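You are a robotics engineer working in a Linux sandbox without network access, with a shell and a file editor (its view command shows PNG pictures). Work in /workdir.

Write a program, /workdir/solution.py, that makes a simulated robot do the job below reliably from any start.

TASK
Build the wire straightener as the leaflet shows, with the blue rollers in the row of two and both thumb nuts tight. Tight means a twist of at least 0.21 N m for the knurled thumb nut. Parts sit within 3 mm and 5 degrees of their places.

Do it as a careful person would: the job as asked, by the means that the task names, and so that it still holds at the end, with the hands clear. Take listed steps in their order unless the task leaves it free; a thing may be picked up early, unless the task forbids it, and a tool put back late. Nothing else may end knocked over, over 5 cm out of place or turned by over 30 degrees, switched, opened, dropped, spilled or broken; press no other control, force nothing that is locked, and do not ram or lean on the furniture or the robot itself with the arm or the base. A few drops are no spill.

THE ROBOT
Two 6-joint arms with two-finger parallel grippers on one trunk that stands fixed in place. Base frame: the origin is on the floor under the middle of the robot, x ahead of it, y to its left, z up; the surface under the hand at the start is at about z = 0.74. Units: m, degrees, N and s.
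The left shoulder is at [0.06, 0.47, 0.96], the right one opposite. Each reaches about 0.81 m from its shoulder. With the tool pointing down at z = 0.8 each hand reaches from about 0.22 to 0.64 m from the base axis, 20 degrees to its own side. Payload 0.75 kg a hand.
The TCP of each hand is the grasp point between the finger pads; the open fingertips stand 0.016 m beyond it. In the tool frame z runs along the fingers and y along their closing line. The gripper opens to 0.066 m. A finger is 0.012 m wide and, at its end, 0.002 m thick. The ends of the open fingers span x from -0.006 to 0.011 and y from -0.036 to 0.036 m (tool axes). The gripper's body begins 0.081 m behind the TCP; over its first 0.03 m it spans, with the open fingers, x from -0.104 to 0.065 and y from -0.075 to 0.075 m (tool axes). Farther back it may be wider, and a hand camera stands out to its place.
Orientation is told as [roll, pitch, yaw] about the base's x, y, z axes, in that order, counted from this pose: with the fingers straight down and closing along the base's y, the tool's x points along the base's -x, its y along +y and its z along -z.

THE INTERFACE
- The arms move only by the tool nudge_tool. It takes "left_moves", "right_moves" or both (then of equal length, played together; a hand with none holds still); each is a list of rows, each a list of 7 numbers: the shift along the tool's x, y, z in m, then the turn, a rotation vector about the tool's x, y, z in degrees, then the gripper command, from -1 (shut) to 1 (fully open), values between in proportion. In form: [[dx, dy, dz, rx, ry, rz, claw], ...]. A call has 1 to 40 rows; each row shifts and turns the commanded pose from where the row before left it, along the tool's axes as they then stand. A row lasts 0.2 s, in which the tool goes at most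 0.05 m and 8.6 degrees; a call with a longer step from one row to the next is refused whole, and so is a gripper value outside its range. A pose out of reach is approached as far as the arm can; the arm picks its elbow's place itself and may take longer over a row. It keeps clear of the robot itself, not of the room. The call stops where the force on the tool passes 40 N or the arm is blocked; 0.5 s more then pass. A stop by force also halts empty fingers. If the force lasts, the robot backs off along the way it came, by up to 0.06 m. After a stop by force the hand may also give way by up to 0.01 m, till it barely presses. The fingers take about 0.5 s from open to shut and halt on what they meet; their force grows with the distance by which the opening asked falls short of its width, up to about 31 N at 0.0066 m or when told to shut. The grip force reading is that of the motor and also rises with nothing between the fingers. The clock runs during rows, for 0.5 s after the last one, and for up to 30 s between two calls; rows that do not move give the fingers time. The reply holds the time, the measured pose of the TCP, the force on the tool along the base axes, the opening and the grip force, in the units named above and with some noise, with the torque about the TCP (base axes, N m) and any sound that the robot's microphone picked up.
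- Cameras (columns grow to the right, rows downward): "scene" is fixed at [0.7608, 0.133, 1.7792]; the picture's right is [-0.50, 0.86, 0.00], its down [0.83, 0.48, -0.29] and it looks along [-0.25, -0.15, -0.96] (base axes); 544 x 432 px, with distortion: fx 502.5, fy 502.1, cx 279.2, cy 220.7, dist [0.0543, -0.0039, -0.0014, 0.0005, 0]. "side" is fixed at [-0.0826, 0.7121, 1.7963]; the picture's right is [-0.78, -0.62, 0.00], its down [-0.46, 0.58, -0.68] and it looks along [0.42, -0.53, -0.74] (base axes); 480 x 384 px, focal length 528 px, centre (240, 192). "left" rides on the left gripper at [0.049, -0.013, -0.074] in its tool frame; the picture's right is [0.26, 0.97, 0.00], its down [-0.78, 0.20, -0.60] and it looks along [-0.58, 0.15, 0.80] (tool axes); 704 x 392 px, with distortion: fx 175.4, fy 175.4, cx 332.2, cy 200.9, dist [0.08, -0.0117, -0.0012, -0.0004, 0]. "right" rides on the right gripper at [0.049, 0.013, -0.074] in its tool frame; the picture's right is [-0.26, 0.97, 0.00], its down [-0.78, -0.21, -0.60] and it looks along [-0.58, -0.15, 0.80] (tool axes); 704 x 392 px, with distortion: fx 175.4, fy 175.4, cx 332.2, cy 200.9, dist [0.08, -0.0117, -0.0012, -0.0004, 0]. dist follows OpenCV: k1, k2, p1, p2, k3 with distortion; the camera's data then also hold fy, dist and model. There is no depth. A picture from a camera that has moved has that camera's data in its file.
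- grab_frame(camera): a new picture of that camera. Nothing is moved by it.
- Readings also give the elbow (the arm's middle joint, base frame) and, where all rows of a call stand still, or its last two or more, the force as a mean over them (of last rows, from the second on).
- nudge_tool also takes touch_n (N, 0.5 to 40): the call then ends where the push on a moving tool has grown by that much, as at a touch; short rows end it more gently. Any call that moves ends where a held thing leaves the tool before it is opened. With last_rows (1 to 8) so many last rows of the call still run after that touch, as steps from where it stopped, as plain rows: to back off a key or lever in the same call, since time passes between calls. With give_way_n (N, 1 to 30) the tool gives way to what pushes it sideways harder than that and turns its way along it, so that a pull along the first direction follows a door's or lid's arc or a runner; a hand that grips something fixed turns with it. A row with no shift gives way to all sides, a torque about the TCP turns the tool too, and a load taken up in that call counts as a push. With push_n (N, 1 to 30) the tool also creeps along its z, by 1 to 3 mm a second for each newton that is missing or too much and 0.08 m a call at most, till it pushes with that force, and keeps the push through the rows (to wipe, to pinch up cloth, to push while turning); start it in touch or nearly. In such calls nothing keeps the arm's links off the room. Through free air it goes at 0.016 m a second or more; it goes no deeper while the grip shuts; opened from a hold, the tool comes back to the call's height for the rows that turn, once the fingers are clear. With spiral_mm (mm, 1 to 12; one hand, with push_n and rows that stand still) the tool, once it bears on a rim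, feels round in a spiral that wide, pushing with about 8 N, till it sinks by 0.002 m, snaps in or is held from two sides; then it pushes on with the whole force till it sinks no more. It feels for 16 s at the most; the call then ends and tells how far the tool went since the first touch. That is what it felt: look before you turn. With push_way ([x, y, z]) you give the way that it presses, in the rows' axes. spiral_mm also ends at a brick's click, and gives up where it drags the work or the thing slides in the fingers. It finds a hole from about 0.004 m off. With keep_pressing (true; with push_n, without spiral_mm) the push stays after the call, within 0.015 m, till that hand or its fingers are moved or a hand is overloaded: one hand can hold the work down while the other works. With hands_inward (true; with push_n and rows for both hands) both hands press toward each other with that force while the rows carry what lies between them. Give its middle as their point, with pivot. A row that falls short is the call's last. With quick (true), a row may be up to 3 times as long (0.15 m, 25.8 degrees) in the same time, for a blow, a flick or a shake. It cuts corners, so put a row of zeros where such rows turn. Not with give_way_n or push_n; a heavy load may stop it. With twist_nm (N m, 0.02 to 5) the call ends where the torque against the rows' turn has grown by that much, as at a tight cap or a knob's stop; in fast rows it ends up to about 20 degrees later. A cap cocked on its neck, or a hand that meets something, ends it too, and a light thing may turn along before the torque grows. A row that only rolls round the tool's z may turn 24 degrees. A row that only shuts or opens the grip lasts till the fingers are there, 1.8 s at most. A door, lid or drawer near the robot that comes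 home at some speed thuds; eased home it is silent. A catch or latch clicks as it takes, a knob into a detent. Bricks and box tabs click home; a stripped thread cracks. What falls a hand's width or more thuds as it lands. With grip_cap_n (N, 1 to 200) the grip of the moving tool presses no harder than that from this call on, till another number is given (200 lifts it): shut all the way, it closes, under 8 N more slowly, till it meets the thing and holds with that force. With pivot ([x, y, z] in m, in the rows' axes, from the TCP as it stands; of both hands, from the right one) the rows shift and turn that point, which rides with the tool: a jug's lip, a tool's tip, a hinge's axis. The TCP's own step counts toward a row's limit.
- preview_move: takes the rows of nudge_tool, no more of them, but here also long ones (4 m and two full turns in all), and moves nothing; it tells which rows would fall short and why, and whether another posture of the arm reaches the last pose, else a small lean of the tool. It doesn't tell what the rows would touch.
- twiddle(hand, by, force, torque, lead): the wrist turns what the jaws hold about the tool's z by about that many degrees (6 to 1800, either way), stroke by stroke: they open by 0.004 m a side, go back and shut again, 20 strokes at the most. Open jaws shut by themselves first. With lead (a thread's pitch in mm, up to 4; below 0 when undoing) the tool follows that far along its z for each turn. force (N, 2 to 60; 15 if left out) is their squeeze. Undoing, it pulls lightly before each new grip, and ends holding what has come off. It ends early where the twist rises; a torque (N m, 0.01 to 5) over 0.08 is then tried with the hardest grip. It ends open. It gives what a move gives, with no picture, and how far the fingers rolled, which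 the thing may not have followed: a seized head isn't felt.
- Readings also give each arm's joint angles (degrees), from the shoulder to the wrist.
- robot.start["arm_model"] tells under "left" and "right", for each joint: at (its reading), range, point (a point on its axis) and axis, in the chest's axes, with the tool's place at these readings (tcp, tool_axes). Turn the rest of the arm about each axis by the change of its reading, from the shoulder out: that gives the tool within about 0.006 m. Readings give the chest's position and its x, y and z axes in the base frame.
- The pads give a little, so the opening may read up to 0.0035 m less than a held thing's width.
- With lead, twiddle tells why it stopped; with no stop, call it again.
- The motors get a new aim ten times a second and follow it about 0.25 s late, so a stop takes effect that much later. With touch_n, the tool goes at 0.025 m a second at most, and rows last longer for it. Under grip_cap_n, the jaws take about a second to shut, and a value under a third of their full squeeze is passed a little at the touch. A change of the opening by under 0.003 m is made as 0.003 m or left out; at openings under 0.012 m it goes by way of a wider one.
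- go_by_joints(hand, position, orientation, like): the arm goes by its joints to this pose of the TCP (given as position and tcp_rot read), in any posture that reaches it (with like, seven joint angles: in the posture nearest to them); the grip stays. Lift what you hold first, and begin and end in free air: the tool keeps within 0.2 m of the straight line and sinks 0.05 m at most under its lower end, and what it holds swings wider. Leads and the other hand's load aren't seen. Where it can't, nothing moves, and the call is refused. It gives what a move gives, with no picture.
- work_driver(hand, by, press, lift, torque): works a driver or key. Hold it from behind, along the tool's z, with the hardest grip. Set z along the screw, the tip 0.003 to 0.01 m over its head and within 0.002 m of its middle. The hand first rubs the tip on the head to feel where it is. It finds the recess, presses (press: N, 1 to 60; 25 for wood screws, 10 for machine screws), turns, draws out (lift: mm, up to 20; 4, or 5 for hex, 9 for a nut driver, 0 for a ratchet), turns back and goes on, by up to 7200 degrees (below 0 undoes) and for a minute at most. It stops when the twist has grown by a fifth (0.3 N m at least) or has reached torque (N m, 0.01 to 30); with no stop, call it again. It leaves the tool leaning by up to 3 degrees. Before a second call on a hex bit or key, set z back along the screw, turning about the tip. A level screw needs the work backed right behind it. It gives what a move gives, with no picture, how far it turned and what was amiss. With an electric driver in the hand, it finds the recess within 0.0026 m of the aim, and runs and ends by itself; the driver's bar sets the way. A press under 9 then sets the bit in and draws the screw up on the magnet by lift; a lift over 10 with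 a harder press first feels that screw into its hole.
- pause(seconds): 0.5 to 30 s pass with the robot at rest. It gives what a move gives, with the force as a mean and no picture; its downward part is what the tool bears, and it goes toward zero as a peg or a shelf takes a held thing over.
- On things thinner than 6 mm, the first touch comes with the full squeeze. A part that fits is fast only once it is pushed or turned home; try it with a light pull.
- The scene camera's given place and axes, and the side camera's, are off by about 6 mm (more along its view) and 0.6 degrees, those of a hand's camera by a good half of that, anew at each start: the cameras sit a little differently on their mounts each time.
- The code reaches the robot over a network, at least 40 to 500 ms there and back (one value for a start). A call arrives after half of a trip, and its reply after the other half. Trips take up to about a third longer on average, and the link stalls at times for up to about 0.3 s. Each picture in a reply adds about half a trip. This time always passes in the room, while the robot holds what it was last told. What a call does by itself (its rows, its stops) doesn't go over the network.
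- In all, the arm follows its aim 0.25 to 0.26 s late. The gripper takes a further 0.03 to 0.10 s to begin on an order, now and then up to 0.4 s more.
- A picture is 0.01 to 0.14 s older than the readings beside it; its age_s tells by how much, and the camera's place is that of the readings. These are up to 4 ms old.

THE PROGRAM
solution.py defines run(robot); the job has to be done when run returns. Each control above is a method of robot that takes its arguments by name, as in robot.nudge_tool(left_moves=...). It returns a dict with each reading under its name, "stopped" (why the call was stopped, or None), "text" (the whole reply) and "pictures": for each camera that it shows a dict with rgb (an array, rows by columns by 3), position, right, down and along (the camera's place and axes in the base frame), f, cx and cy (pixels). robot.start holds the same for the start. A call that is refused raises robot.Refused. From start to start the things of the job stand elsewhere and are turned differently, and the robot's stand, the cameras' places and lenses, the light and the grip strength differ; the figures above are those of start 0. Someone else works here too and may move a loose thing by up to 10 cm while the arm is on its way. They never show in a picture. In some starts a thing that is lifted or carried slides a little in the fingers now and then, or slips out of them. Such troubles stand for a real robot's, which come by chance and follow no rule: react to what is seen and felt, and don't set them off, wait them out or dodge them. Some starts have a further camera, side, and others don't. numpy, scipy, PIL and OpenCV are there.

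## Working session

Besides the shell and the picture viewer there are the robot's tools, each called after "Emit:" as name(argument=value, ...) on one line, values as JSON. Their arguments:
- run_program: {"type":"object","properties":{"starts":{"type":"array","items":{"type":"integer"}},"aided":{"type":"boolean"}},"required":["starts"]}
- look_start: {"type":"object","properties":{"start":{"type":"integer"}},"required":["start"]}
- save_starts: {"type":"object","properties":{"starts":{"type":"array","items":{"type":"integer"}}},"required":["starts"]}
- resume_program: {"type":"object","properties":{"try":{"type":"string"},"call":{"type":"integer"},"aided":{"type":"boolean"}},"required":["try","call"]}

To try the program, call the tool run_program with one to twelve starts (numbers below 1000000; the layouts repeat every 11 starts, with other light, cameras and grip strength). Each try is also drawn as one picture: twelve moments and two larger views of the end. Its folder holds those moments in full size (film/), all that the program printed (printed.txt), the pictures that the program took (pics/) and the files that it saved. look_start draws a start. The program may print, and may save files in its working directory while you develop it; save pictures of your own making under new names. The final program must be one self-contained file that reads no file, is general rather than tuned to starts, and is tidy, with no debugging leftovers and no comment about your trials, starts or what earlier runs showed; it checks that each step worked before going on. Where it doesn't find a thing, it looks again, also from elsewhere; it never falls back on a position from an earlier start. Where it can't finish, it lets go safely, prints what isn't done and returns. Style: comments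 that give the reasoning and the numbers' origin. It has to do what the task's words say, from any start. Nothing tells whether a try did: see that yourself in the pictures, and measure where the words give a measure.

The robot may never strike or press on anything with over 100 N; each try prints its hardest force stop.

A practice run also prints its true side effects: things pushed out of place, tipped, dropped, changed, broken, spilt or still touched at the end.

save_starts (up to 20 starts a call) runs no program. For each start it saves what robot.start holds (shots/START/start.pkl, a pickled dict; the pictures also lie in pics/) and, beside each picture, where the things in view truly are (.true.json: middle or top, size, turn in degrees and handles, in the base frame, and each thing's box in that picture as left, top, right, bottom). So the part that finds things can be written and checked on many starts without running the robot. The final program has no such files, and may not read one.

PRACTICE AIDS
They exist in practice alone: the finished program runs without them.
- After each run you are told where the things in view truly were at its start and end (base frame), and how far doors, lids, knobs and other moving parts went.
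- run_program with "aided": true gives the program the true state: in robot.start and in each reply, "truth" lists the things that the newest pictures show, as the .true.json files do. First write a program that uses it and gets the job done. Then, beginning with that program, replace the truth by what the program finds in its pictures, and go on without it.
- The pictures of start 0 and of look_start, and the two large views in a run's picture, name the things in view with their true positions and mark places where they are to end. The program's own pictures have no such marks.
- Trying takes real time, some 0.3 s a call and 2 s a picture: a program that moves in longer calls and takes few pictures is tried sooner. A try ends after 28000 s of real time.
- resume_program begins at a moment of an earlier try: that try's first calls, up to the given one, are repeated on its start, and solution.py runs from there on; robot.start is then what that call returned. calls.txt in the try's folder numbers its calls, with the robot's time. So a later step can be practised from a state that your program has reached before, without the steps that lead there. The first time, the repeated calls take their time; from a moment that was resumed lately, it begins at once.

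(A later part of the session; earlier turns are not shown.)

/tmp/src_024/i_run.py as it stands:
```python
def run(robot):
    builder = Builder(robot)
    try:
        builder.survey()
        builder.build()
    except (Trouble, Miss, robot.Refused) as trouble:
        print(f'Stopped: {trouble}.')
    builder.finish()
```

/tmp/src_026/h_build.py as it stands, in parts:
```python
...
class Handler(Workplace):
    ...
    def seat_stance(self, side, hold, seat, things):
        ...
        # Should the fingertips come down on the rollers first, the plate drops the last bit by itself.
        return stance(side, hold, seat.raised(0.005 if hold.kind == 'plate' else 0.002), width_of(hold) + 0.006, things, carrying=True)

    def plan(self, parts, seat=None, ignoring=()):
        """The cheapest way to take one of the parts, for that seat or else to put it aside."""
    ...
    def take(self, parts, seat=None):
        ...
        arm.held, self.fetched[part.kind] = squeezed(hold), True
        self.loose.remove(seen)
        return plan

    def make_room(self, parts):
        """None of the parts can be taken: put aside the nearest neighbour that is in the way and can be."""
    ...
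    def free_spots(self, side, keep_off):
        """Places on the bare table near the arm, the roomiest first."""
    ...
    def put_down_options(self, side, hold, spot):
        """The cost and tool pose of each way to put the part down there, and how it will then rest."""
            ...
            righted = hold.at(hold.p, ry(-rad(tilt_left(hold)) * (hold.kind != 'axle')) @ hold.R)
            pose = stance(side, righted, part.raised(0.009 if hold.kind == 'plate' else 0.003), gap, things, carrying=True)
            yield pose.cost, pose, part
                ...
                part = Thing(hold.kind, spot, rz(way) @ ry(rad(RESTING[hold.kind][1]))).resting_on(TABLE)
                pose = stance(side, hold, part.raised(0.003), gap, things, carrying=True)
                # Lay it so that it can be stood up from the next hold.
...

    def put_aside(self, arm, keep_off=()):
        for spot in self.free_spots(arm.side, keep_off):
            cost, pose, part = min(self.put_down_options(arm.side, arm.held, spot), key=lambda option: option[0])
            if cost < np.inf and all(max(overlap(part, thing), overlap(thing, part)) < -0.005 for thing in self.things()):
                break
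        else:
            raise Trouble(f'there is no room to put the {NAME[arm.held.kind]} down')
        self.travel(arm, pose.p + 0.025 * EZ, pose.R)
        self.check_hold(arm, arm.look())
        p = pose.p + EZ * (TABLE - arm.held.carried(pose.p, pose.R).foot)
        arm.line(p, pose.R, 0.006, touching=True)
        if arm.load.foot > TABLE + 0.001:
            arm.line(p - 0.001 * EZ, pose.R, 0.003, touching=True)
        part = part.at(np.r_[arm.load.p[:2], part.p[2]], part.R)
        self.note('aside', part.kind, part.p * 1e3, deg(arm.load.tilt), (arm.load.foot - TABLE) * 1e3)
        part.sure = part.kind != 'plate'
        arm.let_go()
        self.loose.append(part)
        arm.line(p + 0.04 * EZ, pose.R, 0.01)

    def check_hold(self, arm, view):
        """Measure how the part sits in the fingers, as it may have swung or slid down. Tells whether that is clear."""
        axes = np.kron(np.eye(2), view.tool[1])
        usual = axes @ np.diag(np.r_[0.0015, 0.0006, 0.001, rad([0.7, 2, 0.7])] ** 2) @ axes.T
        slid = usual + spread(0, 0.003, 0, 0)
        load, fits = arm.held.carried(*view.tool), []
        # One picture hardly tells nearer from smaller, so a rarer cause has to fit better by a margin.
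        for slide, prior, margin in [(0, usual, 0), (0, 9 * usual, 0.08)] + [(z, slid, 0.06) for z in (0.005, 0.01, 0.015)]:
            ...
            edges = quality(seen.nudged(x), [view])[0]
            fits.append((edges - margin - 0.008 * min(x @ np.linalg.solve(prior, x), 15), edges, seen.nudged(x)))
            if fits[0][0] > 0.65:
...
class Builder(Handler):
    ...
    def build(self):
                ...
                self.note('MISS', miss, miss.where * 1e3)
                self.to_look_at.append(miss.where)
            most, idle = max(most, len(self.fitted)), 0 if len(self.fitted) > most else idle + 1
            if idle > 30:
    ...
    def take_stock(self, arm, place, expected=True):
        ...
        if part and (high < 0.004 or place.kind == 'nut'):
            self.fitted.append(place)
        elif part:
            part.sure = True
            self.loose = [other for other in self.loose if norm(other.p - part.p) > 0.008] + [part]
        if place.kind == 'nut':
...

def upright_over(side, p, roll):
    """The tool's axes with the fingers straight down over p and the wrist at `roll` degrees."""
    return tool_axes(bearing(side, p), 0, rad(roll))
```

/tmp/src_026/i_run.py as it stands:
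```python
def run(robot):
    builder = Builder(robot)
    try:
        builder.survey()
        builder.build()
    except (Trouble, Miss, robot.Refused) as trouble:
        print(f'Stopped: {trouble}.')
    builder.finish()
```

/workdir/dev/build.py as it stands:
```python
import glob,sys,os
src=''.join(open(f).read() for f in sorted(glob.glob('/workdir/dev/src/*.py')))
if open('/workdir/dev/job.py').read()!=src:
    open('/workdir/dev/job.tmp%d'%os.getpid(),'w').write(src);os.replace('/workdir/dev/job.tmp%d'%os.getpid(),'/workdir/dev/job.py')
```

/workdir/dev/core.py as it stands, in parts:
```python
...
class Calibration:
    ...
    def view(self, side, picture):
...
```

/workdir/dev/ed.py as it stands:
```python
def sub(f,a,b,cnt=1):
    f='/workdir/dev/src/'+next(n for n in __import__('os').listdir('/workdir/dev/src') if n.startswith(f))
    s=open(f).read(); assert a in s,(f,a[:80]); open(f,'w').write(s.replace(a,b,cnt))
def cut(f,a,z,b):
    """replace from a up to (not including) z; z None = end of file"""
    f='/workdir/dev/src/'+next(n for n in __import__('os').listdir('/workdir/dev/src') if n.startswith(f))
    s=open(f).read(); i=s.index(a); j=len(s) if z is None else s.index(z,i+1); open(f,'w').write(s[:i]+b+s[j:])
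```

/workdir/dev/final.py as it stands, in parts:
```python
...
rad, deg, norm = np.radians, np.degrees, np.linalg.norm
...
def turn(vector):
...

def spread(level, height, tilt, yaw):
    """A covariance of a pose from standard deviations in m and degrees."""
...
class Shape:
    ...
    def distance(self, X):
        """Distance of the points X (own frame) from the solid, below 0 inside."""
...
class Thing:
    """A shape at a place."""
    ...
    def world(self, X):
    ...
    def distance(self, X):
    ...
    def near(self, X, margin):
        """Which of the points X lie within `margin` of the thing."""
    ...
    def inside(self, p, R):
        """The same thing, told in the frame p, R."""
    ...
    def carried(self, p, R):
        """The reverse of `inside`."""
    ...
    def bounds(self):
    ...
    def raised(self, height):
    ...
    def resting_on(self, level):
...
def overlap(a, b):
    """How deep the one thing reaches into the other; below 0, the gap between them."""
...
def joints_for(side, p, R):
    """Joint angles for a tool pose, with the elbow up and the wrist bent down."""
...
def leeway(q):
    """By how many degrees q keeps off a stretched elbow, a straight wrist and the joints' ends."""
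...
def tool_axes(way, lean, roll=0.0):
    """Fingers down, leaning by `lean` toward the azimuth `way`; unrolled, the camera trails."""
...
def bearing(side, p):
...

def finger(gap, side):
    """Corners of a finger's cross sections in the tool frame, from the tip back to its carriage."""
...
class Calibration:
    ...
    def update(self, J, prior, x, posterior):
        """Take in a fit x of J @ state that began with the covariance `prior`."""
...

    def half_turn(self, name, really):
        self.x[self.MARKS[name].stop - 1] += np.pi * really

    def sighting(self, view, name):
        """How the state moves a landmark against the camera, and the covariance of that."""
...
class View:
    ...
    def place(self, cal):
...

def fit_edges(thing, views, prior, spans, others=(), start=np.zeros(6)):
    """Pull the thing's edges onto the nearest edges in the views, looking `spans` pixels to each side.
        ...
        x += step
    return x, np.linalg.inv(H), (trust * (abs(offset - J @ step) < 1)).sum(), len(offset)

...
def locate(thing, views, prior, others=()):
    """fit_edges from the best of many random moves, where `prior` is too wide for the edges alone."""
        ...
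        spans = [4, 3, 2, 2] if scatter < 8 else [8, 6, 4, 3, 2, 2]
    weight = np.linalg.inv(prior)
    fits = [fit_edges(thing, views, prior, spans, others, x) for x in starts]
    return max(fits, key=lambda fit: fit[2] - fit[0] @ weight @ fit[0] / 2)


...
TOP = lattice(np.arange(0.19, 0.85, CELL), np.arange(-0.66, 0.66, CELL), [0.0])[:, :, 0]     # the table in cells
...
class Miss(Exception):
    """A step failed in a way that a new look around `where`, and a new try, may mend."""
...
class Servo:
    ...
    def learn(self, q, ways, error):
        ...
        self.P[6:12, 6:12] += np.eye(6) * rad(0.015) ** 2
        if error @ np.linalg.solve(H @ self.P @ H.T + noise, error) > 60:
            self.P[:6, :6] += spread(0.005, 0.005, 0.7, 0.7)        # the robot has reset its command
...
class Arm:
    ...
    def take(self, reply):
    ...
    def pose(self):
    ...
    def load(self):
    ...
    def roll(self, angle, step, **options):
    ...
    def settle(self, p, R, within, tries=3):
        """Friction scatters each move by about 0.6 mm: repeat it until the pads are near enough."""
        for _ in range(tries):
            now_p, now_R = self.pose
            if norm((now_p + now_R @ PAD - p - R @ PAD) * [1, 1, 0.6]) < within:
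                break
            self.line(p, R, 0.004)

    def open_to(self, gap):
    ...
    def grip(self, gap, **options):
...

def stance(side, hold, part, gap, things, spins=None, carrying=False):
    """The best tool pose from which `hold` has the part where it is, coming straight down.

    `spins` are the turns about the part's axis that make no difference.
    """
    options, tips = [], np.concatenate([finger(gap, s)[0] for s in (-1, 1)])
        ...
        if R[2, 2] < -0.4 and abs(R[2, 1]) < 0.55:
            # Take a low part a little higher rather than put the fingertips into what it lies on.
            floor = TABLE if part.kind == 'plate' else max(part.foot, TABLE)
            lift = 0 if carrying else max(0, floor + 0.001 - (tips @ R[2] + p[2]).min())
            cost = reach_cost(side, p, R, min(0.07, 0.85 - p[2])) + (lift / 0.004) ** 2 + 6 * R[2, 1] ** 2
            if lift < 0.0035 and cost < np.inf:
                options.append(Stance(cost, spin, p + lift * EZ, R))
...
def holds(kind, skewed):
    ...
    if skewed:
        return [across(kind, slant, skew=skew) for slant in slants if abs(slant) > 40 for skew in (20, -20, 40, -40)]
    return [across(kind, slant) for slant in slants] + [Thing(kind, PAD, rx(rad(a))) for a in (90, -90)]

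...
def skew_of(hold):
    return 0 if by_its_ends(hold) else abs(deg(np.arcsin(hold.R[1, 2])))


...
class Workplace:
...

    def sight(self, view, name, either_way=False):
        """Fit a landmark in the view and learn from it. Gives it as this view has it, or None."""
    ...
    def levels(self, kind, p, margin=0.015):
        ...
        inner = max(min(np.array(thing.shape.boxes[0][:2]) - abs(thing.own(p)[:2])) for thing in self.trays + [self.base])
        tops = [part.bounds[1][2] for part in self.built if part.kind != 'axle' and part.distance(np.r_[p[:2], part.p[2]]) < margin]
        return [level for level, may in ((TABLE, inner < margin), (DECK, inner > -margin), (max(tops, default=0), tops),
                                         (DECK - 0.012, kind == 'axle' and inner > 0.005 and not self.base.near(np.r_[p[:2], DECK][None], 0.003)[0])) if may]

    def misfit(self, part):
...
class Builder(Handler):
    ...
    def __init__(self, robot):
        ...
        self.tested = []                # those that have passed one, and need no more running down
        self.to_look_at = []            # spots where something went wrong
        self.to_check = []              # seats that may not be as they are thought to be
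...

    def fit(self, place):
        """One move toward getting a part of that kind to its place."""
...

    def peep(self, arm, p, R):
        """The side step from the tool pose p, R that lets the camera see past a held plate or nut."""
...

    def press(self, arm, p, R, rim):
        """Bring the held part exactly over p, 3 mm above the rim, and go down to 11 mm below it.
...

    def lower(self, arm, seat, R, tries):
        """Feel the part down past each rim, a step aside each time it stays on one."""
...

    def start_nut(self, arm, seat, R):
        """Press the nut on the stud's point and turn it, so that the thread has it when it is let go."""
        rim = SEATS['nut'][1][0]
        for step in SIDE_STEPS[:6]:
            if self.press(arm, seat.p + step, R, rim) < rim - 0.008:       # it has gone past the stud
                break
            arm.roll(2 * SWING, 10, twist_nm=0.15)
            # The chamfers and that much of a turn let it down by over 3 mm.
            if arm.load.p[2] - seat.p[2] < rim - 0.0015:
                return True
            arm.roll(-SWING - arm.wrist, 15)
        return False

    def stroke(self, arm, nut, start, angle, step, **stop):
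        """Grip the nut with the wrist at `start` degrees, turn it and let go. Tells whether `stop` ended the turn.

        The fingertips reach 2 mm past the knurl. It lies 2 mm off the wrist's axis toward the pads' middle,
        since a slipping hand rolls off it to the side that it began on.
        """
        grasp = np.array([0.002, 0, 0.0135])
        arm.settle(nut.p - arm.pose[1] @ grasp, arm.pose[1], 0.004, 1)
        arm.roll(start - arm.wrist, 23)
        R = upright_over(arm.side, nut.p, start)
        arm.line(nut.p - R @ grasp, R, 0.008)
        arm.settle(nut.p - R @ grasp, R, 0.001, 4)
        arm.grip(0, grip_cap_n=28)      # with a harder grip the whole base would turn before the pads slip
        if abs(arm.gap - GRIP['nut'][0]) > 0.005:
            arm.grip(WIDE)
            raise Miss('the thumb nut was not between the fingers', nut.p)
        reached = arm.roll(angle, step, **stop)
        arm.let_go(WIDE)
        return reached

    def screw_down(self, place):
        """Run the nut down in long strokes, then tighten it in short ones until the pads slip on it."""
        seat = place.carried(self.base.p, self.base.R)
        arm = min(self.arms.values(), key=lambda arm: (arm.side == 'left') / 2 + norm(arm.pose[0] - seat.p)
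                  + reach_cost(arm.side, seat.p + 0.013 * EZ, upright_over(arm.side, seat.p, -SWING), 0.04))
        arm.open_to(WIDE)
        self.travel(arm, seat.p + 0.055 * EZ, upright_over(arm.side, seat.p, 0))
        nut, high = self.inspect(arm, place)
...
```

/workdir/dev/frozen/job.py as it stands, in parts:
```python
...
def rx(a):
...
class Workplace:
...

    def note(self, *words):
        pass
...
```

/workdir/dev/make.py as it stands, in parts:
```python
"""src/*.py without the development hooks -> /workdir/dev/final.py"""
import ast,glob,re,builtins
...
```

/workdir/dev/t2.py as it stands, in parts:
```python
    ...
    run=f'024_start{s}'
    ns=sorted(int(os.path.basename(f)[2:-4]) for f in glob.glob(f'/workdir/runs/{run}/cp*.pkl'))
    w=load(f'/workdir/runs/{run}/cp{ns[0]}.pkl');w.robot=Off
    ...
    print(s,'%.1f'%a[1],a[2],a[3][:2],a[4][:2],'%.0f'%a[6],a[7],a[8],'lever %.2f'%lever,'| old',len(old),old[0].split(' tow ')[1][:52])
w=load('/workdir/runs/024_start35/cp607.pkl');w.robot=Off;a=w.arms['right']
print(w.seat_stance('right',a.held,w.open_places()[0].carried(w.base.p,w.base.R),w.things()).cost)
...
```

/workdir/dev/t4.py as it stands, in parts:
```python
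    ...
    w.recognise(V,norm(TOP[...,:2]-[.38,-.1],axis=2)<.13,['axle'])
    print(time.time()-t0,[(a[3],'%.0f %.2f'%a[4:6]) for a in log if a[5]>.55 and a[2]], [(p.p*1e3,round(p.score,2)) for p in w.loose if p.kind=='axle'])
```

```bash
cd /workdir/dev; python3 - <<'E'
from ed import *
# --- calibration: the base may be nudged
sub('c_','''    def half_turn(self, name, really):
        self.x[self.MARKS[name].stop - 1] += np.pi * really
''','''    def loosen(self, name, shift, twist):
        """The landmark may have been nudged by about that many metres and degrees."""
        k = self.MARKS[name]
        self.P[k, k] += np.diag([shift, shift, rad(twist)]) ** 2

    def half_turn(self, name):
        self.x[self.MARKS[name].stop - 1] += np.pi
''')
sub('d_','''def fit_edges(thing, views''','''Fit = namedtuple('Fit', 'x covariance met shown')


def fit_edges(thing, views''')
sub('d_',"    return x, np.linalg.inv(H), (trust * (abs(offset - J @ step) < 1)).sum(), len(offset)","    return Fit(x, np.linalg.inv(H), (trust * (abs(offset - J @ step) < 1)).sum(), len(offset))")
sub('d_',"""    weight = np.linalg.inv(prior)
    fits = [fit_edges(thing, views, prior, spans, others, x) for x in starts]
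    return max(fits, key=lambda fit: fit[2] - fit[0] @ weight @ fit[0] / 2)
""","""    fits = [fit_edges(thing, views, prior, spans, others, x) for x in starts]
    return max(fits, key=lambda fit: fit.met - surprise(fit.x, prior) / 2)
""")
sub('a_','''def spread(''','''def surprise(x, covariance):
    """The squared length of x in standard deviations."""
    return x @ np.linalg.solve(covariance, x)


def spread(''')
sub('e_',"if error @ np.linalg.solve(H @ self.P @ H.T + noise, error) > 60:","if surprise(error, H @ self.P @ H.T + noise) > 60:")
sub('h_',"min(x @ np.linalg.solve(prior, x), 15)","min(surprise(x, prior), 15)")
cut('g_',"    def sight(self, view","    def note(",'''    def fit_mark(self, view, name, prior):
        mark, held = self.cal.mark(name), self.arms[view.side].held
        others = self.loose + self.built + ([held.carried(*view.tool)] if held else [])
        others = [thing for thing in others if mark.distance(thing.p) < 0.08]
        fit = locate(mark, [view], prior, others)
        if name == 'base' and self.covered and fit.met < 25:
            # Where the plate hides the base it stands in for it, though it has 1 mm of play on the studs.
            cover = Thing('base', mark.p, mark.R, SHAPES['cover'])
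            return locate(cover, [view], prior, [thing for thing in others if thing.kind == 'nut'])
        return fit

    def sight(self, view, name, either_way=False):
        """Fit a landmark in the view and learn from it. Gives it as this view has it, or None."""
        J, prior = self.cal.sighting(view.place(self.cal), name)
        fit = self.fit_mark(view, name, prior)
        if either_way:
            self.cal.half_turn(name)
            turned_round = self.fit_mark(view, name, prior)
            if turned_round.met > fit.met:
                fit = turned_round
            else:
                self.cal.half_turn(name)
        elif name == 'base' and self.fetched['axle'] and (fit.met < 0.7 * fit.shown or surprise(fit.x, prior) > 25):
            # The work on the base may have nudged it.
            wider = prior + spread(0.005, 0, 0, 3)
            nudged = self.fit_mark(view, name, wider)
            if nudged.met > max(0.7 * nudged.shown, fit.met * (0.9 if surprise(fit.x, prior) > 25 else 1.3)):
                self.cal.loosen(name, 0.005, 3)
                fit, prior = nudged, wider
                self.note('nudged', fit.x[:3] * 1e3, deg(fit.x[5]))
        self.note('sight', name, fit.met, fit.shown, surprise(fit.x, prior), fit.x[:3] * 1e3)
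        if fit.met < 25 or fit.met < 0.35 * fit.shown or surprise(fit.x, prior) > 40:
            return None
        seen = self.cal.mark(name).nudged(fit.x).inside(view.p, view.R)
        self.cal.update(J, prior, fit.x, fit.covariance)
        view.place(self.cal)
        return seen.carried(view.p, view.R)

''')
import re,glob
for f in glob.glob('src/*.py'):
    s=open(f).read();t=re.sub(r'((?:locate|fit_edges)\((?:[^()]|\((?:[^()]|\([^()]*\))*\))*\))\[0\]',r'\1.x',s)
    if t!=s: open(f,'w').write(t)
# --- perched parts
sub('g_',"""        tops = [part.bounds[1][2] for part in self.built if part.kind != 'axle' and part.distance(np.r_[p[:2], part.p[2]]) < margin]
        return [level for level, may in ((TABLE, inner < margin), (DECK, inner > -margin), (max(tops, default=0), tops),
                                         (DECK - 0.012, kind == 'axle' and inner > 0.005 and not self.base.near(np.r_[p[:2], DECK][None], 0.003)[0])) if may]
""","""        # On an axle, a part sits round the pin and so 8.6 mm below the top.
        tops = [part.bounds[1][2] - 0.0086 * (part.kind == 'axle') for part in self.built
                if part.distance(np.r_[p[:2], part.p[2]]) < margin]
        in_hole = kind == 'axle' and inner > 0.005 and self.base.distance(np.r_[p[:2], DECK]) > 0.003
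        return [level for level, may in ((TABLE, inner < margin), (DECK, inner > -margin), (max(tops, default=0), tops),
                                         (DECK - 0.012, in_hole)) if may]
""")
sub('h_',"""            part.sure = True
            self.loose = [other""","""            part.score, part.sure = part.score + 1, True
            self.loose = [other""")
sub('h_',"""            self.fitted.append(place)
        elif part:""","""            self.fitted.append(place)
            self.loose = [other for other in self.loose if norm(other.p - part.p) > 0.008]
        elif part:""")
sub('h_',"""                self.to_look_at.append(miss.where)
""","""                self.to_look_at.append(miss.where)
""")
# --- settle
sub('e_','''        for _ in range(tries):
            now_p, now_R = self.pose
            if norm((now_p + now_R @ PAD - p - R @ PAD) * [1, 1, 0.6]) < within:
                break
            self.line(p, R, 0.004)
''','''        too_high = 0
        for _ in range(tries):
            now_p, now_R = self.pose
            off = now_p + now_R @ PAD - p - R @ PAD
            too_high += off[2] > 0.003
            if norm(off * [1, 1, 0.6]) < within or too_high == 2:       # then the hand stands on something
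                break
            self.line(p, R, 0.004)
''')
# --- holds
sub('f_',"""        return [across(kind, slant, skew=skew) for slant in slants if abs(slant) > 40 for skew in (20, -20, 40, -40)]
""","""        return ([across(kind, slant, skew=skew) for slant in slants if abs(slant) > 40 for skew in (20, -20, 40, -40)]
                + [Thing(kind, PAD, rx(rad(a))) for a in (65, 115, -65, -115)])
""")
sub('f_',"""    return 0 if by_its_ends(hold) else abs(deg(np.arcsin(hold.R[1, 2])))
""","""    return abs(90 * by_its_ends(hold) - deg(np.arcsin(min(abs(hold.R[1, 2]), 1))))
""")
sub('f_',"def stance(side, hold, part, gap, things, spins=None, carrying=False):","def stance(side, hold, part, gap, things, spins=None, higher=0.0035):")
sub('f_',"""    `spins` are the turns about the part's axis that make no difference.
""","""    `spins` are the turns about the part's axis that make no difference. Rather than put the fingertips
    into what the part lies on, the hand may stay up to `higher` above that pose.
""")
sub('f_',"""            # Take a low part a little higher rather than put the fingertips into what it lies on.
""","")
sub('f_',"lift = 0 if carrying else max(0, floor + 0.001 - (tips @ R[2] + p[2]).min())","lift = max(0, floor + 0.001 - (tips @ R[2] + p[2]).min()) if higher else 0")
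sub('f_',"if lift < 0.0035 and cost < np.inf:","if lift <= higher and cost < np.inf:")
sub('h_',"""        return stance(side, hold, seat.raised(0.005 if hold.kind == 'plate' else 0.002), width_of(hold) + 0.006, things, carrying=True)
""","""        seat = seat.raised(0.005 if hold.kind == 'plate' else 0.002)
        return stance(side, hold, seat, width_of(hold) + 0.006, things, higher=0)
""")
sub('h_',"pose = stance(side, righted, part.raised(0.009 if hold.kind == 'plate' else 0.003), gap, things, carrying=True)","pose = stance(side, righted, part.raised(0.003), gap, things, higher=0.02)")
sub('h_',"pose = stance(side, hold, part.raised(0.003), gap, things, carrying=True)","pose = stance(side, hold, part.raised(0.003), gap, things, higher=0.02)")
cut('h_',"    def put_aside(self","    def check_hold(",'''    def put_aside(self, arm, keep_off=()):
        def lowered(p, R):
            """As far down as the part, or else a fingertip, lets the hand go."""
            return p - EZ * clearances([(p, R)], arm.gap, [], arm.held)[0]

        spots = self.free_spots(arm.side, keep_off)
        for spot in spots:
            cost, (*_, p, R), part = min(self.put_down_options(arm.side, arm.held, spot), key=lambda option: option[0])
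            if cost < np.inf and all(max(overlap(part, thing), overlap(thing, part)) < -0.005 for thing in self.things()):
                part.sure = part.kind != 'plate'
                break
        else:                           # there is no good way, so it may rest anyhow
            p, R = spots[0], upright_over(arm.side, spots[0], 0)
            part = arm.held.carried(p, R).resting_on(TABLE)
        self.travel(arm, lowered(p, R) + 0.028 * EZ, R)
        self.check_hold(arm, arm.look())
        p = lowered(p, R)
        arm.line(p, R, 0.006, touching=True)
        if lowered(*arm.pose)[2] < arm.pose[0][2] - 0.001:
            arm.line(p - 0.001 * EZ, R, 0.003, touching=True)
        self.loose.append(part.at(np.r_[arm.load.p[:2], part.p[2]], part.R))
        self.loose[-1].sure = part.sure
        self.note('aside', part.kind, self.loose[-1].p * 1e3, deg(arm.load.tilt), (arm.load.foot - TABLE) * 1e3, part.sure)
        arm.let_go()
        arm.line(p + 0.04 * EZ, R, 0.01)

''')
sub('h_','''

def upright_over(side, p, roll):
    """The tool's axes with the fingers straight down over p and the wrist at `roll` degrees."""
    return tool_axes(bearing(side, p), 0, rad(roll))
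''','')
sub('c_','''def finger(gap''','''def upright_over(side, p, roll):
    """The tool's axes with the fingers straight down over p and the wrist at `roll` degrees."""
    return tool_axes(bearing(side, p), 0, rad(roll))


def finger(gap''')
sub('h_',"""        self.loose.remove(seen)
        return plan
""","""        self.loose.remove(seen)
        # Held squarely, a part reads up to 2 mm less than its width, never more.
        return plan._replace(direct=plan.direct and arm.gap < width_of(plan.hold) + 0.0012)
""")
E
grep -n "\.x)" src/*.py | cut -c1-150; grep -n "carrying\|fit\[" src/*.py; cat src/i_run.py | head -3; tail -c 300 src/h_build.py
```

```text
src/c_kinematics.py:119:        joints, J = turns(points, axes), np.zeros((6, len(self.x)))
src/d_vision.py:441:            part = part.nudged(fit_edges(part, views, prior, [3, 3, 2, 2], others).x)
src/g_job.py:160:        seen = self.cal.mark(name).nudged(fit.x).inside(view.p, view.R)
src/g_job.py:242:                plate = right_way_round(plate.nudged(locate(plate, views, prior).x), views)
src/g_job.py:365:        seen = part.nudged(locate(part, views, prior, others).x)
src/h_build.py:443:        part = part.nudged(fit_edges(part, views, spread(0.0006, 0.001, 1, 0.3), [2, 2], others).x)
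src/d_vision.py:443:        part = max(fits, key=lambda fit: fit[0])[1]
src/h_build.py:169:        _, edges, seen = max(fits, key=lambda fit: fit[0])
def run(robot):
    builder = Builder(robot)
    try:
n range(4):
            self.stroke(arm, nut, next(starts), 35, 3)
        arm.line(arm.pose[0] + 0.045 * EZ, arm.pose[1], 0.012)
        nut, high = self.inspect(arm, place)
        if tight and nut and high < 0.004:
            self.to_tighten.remove(place)
            self.tested.append(place)
```

```bash
cd /workdir/dev; python3 - <<'E'
from ed import *
cut('h_',"    def press(self","    def lower(self",'''    def press(self, arm, p, R, rim, depth=0.011):
        """Bring the held part exactly over p, 3 mm above the rim, and aim `depth` below that. Gives its height over p.

        On the rim the soft joints of an outstretched arm make 11 mm about 10 N: enough to slide in over a chamfer.
        """
        over = p + (rim + 0.003) * EZ - R @ arm.held.p
        arm.line(over, R, 0.005)
        arm.settle(over, R, 0.0007)
        before = arm.load.p - p  # dev
        arm.line(over - (0.003 + depth) * EZ, R, 0.003, touching=True)
        self.note('peck', rim * 1e3, before * 1e3, (arm.load.p - p) * 1e3)
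        return arm.load.p[2] - p[2]

''')
cut('h_',"    def start_nut(",None,'''    def start_nut(self, arm, seat, R):
        """Press the nut on the stud's point and turn it, so that the thread has it when it is let go."""
        rim = SEATS['nut'][1][0]
        # Near its shoulder the arm is stiffer, by the square of the lever, and would push the nut up through the fingers.
        depth = 0.011 * min(norm((seat.p - SHOULDER[arm.side])[:2]) / 0.54, 1) ** 2
        for step in SIDE_STEPS[:6]:
            self.press(arm, seat.p + step, R, rim, depth)
            arm.roll(2 * SWING, 10, twist_nm=0.15)
            self.note('started', (arm.load.p - seat.p) * 1e3, arm.held.p * 1e3, depth * 1e3, arm.stopped[:60])
            # The chamfers and that much of a turn let it down by over 3 mm.
            if arm.load.p[2] - seat.p[2] < rim - 0.0015:
                return True
            arm.roll(-SWING - arm.wrist, 15)
        return False

    def reach_for_nut(self, arm, place):
        """Look at the nut on that seat and bring the open fingers round it. Gives it."""
        seat = place.carried(self.base.p, self.base.R)
        arm.open_to(WIDE)
        self.travel(arm, seat.p + 0.055 * EZ, upright_over(arm.side, seat.p, 0))
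        nut, _ = self.inspect(arm, place)
        if not nut:
            self.to_check.append(place)
            raise Miss('the thumb nut did not stay on its post', seat.p)
        R = upright_over(arm.side, nut.p, 0)
        self.travel(arm, nut.p + 0.03 * EZ, R)
        arm.line(nut.p - R @ PAD, R, 0.008)
        return nut

    def stroke(self, arm, place, start, angle, step, **stop):
        """Grip the nut with the wrist at `start` degrees, turn it and let go. Tells whether `stop` ended the turn.

        The fingertips reach 2 mm past the knurl. It lies 2 mm off the wrist's axis toward the pads' middle,
        since a slipping hand rolls off it to the side that it began on.
        """
        nut, grasp = self.in_hand or self.reach_for_nut(arm, place), np.array([0.002, 0, 0.0135])
        arm.settle(nut.p - arm.pose[1] @ grasp, arm.pose[1], 0.004, 1)
        arm.roll(start - arm.wrist, 23)
        R = upright_over(arm.side, nut.p, start)
        arm.line(nut.p - R @ grasp, R, 0.008)
        arm.settle(nut.p - R @ grasp, R, 0.001, 4)
        arm.grip(0, grip_cap_n=28)      # with a harder grip the whole base would turn before the pads slip
        if abs(arm.gap - GRIP['nut'][0]) > 0.005:
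            arm.grip(WIDE)
            raise Miss('the thumb nut was not between the fingers', nut.p)
        began = arm.pose[0]
        reached = arm.roll(angle, step, **stop)
        self.note('stroke', stop, reached, arm.wrist - start, (began - nut.p + R @ grasp) @ R * 1e3, (arm.pose[0] - began) @ R * 1e3, arm.gap * 1e3, self.robot.last[arm.side + '_torque'][2], self.robot.last[arm.side + '_grip_force'])
        # A hand that has strayed by 5 mm may have taken the base along, and has to look again.
        drop = np.clip(self.base.own(nut.p)[2] - place.p[2], 0, PITCH * (arm.wrist - start) / 360)
        self.in_hand = nut.raised(-drop) if norm(arm.pose[0] - began) < 0.005 else None
        arm.let_go(WIDE)
        return reached

    def screw_down(self, place):
        """Run the nut down in long strokes, then tighten it in short ones until the pads slip on it."""
        seat, self.in_hand = place.carried(self.base.p, self.base.R), None
        arm = min(self.arms.values(), key=lambda arm: (arm.side == 'left')
                  + reach_cost(arm.side, seat.p + 0.013 * EZ, upright_over(arm.side, seat.p, -SWING), 0.04))
        # The 8 mm of thread take seven such strokes.
        for _ in range(0 if place in self.tested else 10):
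            if self.stroke(arm, place, -SWING, 2 * SWING, 15, twist_nm=0.12):
                break
        # How much the pads hold depends on how they meet the knurl, so each stroke begins at another angle.
        starts = itertools.count(-60, 10)
        tight = any(self.stroke(arm, place, next(starts), 30, 2, twist_nm=TESTED) for _ in range(8))
        # A stop makes the wrist spring back a little: end on strokes without one.
        for _ in range(4):
            self.stroke(arm, place, next(starts), 35, 3)
        arm.line(arm.pose[0] + 0.045 * EZ, arm.pose[1], 0.012)
        nut, high = self.inspect(arm, place)
        if tight and nut and high < 0.004:
            self.to_tighten.remove(place)
            self.tested.append(place)


''')
sub('h_',"""        self.to_look_at = []  ""","""        self.in_hand = None             # the nut that the fingers stand round
        self.to_look_at = []  """)
cut('h_',"    def fit(self","    def peep(",'''    def places_near(self, p, within):
        return [place for place in self.open_places() if norm((self.base.world(place.p) - p)[:2]) < within]

    def fit(self, place):
        """One move toward getting a part of that kind to its place."""
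        # What has fallen on the base has to come off it first, unless it has dropped into place.
        strays = [part for part in self.loose if self.base.distance(np.r_[part.p[:2], 0.75]) < 0.01 and part.p[2] > DECK]
        if strays and strays[0].kind != place.kind:
            return self.clear_away(strays[0])
        if strays and not strays[0].checked and any(self.check_place(each) for each in self.places_near(strays[0].p, 0.008)):
            return
        parts = strays[:1] or [part for part in self.loose if part.kind == place.kind]
        if not parts:
            # One that was not seen on its seat may be there all the same.
            if not any(self.check_place(each) for each in self.open_places()):
                self.search(place.kind)
            return
        plan = self.take(parts, place.carried(self.base.p, self.base.R))
        if plan and plan.direct:
            self.insert(self.arms[plan.side], place)

''')
E
grep -n "checked" src/*.py
```

```text
src/h_build.py:345:        if strays and not strays[0].checked and any(self.check_place(each) for each in self.places_near(strays[0].p, 0.008)):
```

```bash
cd /workdir/dev; python3 - <<'E'
from ed import *
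sub('h_',"""        # What has fallen on the base has to come off it first, unless it has dropped into place.
""","""        # What has fallen on the base has to come off it first; but a nut on a post may be in its thread.
""")
sub('h_',"if strays and not strays[0].checked and any(","if strays and place.kind == 'nut' and any(")
sub('h_',"""                self.to_look_at.append(miss.where)
""","""                self.to_look_at.append(miss.where)
                if not any(arm.held for arm in self.arms.values()):     # it may have dropped on a seat
                    self.to_check += self.places_near(miss.where, 0.025)
""")
E
python3 make.py; python3 build.py; cat > t5.py <<'E'
from util import *
log=[];Workplace.note=lambda s,*a:log.append(a)
def fix(w):
    w.robot=Off;w.in_hand=None;return w
# 62: roller at the leaflet
w=fix(load('/workdir/runs/026_start62/end.pkl'));part=next(p for p in w.loose if p.kind=='blue')
pl=w.plan([part],w.open_places()[0].carried(w.base.p,w.base.R));print('62',pl.cost,pl.side,pl.hold and (skew_of(pl.hold),by_its_ends(pl.hold),opening_for(pl.hold)),pl.stance and pl.stance.R[:,2])
if pl.part:
    h=squeezed(pl.hold);print(h.R[:,2],[ (round(c,1)) for c,_,_ in w.put_down_options(pl.side,h,w.free_spots(pl.side,())[0])])
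# 61, 56: nut slid
for s in (61,56):
    w=fix(load(f'/workdir/runs/026_start{s}/end.pkl'));a=w.arms['right']
    print(s,a.held.p*1e3,[(round(c,1),p.p) for c,p,_ in w.put_down_options('right',a.held,w.free_spots('right',())[0])])
w=fix(load('/workdir/runs/024_start35/cp607.pkl'));a=w.arms['right']
print(35,[[(round(c,1)) for c,p,_ in w.put_down_options('right',a.held,s)] for s in w.free_spots('right',())[:8]])
# 64: perched bush
run='026_start64';w=fix(load(f'/workdir/runs/{run}/cp411.pkl'))
for lo,hi in ((411,427),(426,433)):
    w.loose=[p for p in w.loose if p.p[1]>0 or p.kind!='bush'];log.clear()
    w.recognise(views_of(run,w.cal,keep=lambda l:lo<l['n']<hi),norm(TOP[...,:2]-[.335,-.1],axis=2)<.12,['bush']);print([(a[2],a[3],'%.0f %.2f'%a[4:6]) for a in log if a[5]>.5])
V=views_of(run,w.cal,keep=lambda l:426<l['n']<433);pl=w.places_near(np.array([.335,-.1,.8]),.025);log.clear();w.on_seat(pl[0],w.base,V);print(log)
# 63: nudged base
run='026_start63';ns=sorted(int(os.path.basename(f)[2:-4]) for f in glob.glob(f'/workdir/runs/{run}/cp*.pkl'));print(ns[-22:-12])
w=fix(load(f'/workdir/runs/{run}/cp778.pkl'));log.clear()
for v in views_of(run,w.cal,keep=lambda l:880<l['n']<892):
    b=w.sight(v,'base');w.on_seat(w.to_tighten[0],b or w.base,[v])
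for a in log: print(*map(devjob.fmt,a))
E
python3 t5.py
```

```text
once only: []
undefined: set()
2255 lines; over 130 columns: 8
62 inf None None None
61 [-2.9 -0.6  5.4] [(np.float64(2.1), array([ 0.3, -0.3,  0.8]))]
56 [ 0.4 -0.   3.6] [(np.float64(4.3), array([ 0.3, -0.3,  0.8]))]
35 [[np.float64(2.0)], [np.float64(2.0)], [np.float64(2.0)], [np.float64(2.0)], [np.float64(2.0)], [np.float64(2.0)], [np.float64(2.0)], [np.float64(2.0)]]
[(True, array([334.4, -98.3, 791.8]), '1 1.21')]
[(True, array([ 334.6, -100.7,  791.6]), '0 1.12')]
[('seated', 'bush', array([-0.2, -0.3, 14.5]), np.float64(2.901746474369486), np.float64(0.6658475532624625), np.float64(0.735829096992914))]
[969, 983, 992, 1006, 1015, 1029, 1038, 1052, 1057, 1071]
nudged [ 0.4 -2.   0.1] -1.15
sight base 51 64 0.40 [ 0.4 -2.   0.1]
seated nut [0.1 0.1 2.4] 0.48 0.86 0.74
sight base 53 53 5.84 [1.6 0.2 0.5]
seated nut [-0.8  0.2  0.8] 0.37 0.85 0.57
sight base 35 36 1.36 [0.5 0.2 0.4]
seated nut [-0.9 -0.1  0.9] 0.10 0.83 0.64
sight base 47 50 3.54 [0.1 0.6 0.7]
seated nut [-0.5  0.4  0.1] 1.71 0.84 0.74
sight base 60 62 0.81 [-0.5 -0.   0.1]
seated nut [ 0.2 -0.   1.2] 0.45 0.84 0.72
```

```bash
cd /workdir/dev; cat > t6.py <<'E'
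from util import *
w=load('/workdir/runs/026_start62/end.pkl');part=next(p for p in w.loose if p.kind=='blue');things=[t for t in w.things() if t is not part]
for a in (65,115,55,125,-65,-115):
    hold=Thing('blue',PAD,rx(rad(a)))
    for spin in ANY_SPIN:
        R=part.R@rz(spin)@hold.R.T;p=part.p-R@hold.p
        if R[2,2]<-.3 and R[0,2]>.3 and R[1,2]>0:
            q=joints_for('right',p,R);q2=joints_for('right',p+.07*EZ,R)
            print(a,R[:,2].round(2).tolist(),'roll %.2f'%R[2,1],deg(q),'%.0f %.0f'%(leeway(q),leeway(q2)),clearances([(p,R)],opening_for(hold),things).min()*1e3)
E
python3 t6.py
```

```text
65 [0.77, 0.45, -0.45] roll -0.21 [ 30.1  66.6  58.6 178.9   8.3  14.8] -29 -27 -44.669215915182136
65 [0.63, 0.45, -0.64] roll -0.30 [ 28.7  67.3  48.2  19.8  15.4 179.5] -15 -10 -12.658308137041384
65 [0.44, 0.44, -0.78] roll -0.37 [  27.    82.3   11.2   14.4   50.4 -167.3] -19 -19 4.049235916167904
55 [0.69, 0.6, -0.41] roll -0.29 [ 26.4  68.1  57.6 128.5  17.1  62.5] -0 1 -50.84512307099287
55 [0.56, 0.59, -0.58] roll -0.41 [ 25.2  68.7  48.1  59.7  20.2 138.9] -1 8 -21.388126563773866
55 [0.39, 0.59, -0.71] roll -0.50 [ 23.9  79.4  20.3  32.4  45.2 176.4] -11 -15 0.8189567293224176
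-65 [0.77, 0.45, -0.45] roll 0.21 [  30.    66.4   57.9  177.7    7.4 -164.1] -28 -22 -6.124356636771244
-65 [0.63, 0.45, -0.64] roll 0.30 [28.5 67.9 46.2 18.6 16.8  0.7] 0 8 5.076741681355079
-65 [0.44, 0.44, -0.78] roll 0.37 [26.8 82.  11.2 14.5 50.8 12.5] -19 -19 4.049235916167793
```

```bash
cd /workdir/dev; ls; wc -l src/*.py; cat freeze.sh; cat /workdir/solution.py; ls /workdir/runs | tail -20
```

```text
__pycache__
arm.py
build.py
cal_s0.pkl
core.py
devjob.py
ed.py
final.py
freeze.sh
frozen
h1.py
h2.py
h3.py
h4.py
h5.py
job.py
m1.py
m2.py
make.py
mech.py
nutang.py
old
p1.py
p2.py
par.sh
r1.py
r2.py
r3.py
r4.py
r5.py
r6.py
r7.py
r8.py
r9.py
s1.py
s2.py
se.py
se2.py
se3.py
src
stub.py
sv.py
t1.py
t2.py
t3.py
t4.py
t5.py
t6.py
util.py
    95 src/a_geometry.py
   206 src/b_shapes.py
   168 src/c_kinematics.py
   449 src/d_vision.py
   169 src/e_arm.py
   200 src/f_room.py
   403 src/g_job.py
   581 src/h_build.py
     8 src/i_run.py
  2279 total
cd /workdir/dev; python3 build.py; python3 make.py; cp job.py frozen/; sed 's#/workdir/dev#/workdir/dev/frozen#' devjob.py > frozen/devjob.py; rm -rf /tmp/src_$1; cp -r src /tmp/src_$1; date
import sys
sys.path.insert(0,'/workdir/dev/frozen')
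from devjob import *
def run(robot):
    chaos(int(abs(robot.start['pictures']['scene']['position'][0])*1e6)%100000)
    devrun(robot)
024_start37
024_start38
024_start39
024_start40
024_start42
024_start43
025_start46
025_start48
026_start55
026_start56
026_start57
026_start58
026_start59
026_start60
026_start61
026_start62
026_start63
026_start64
026_start65
026_start67
```

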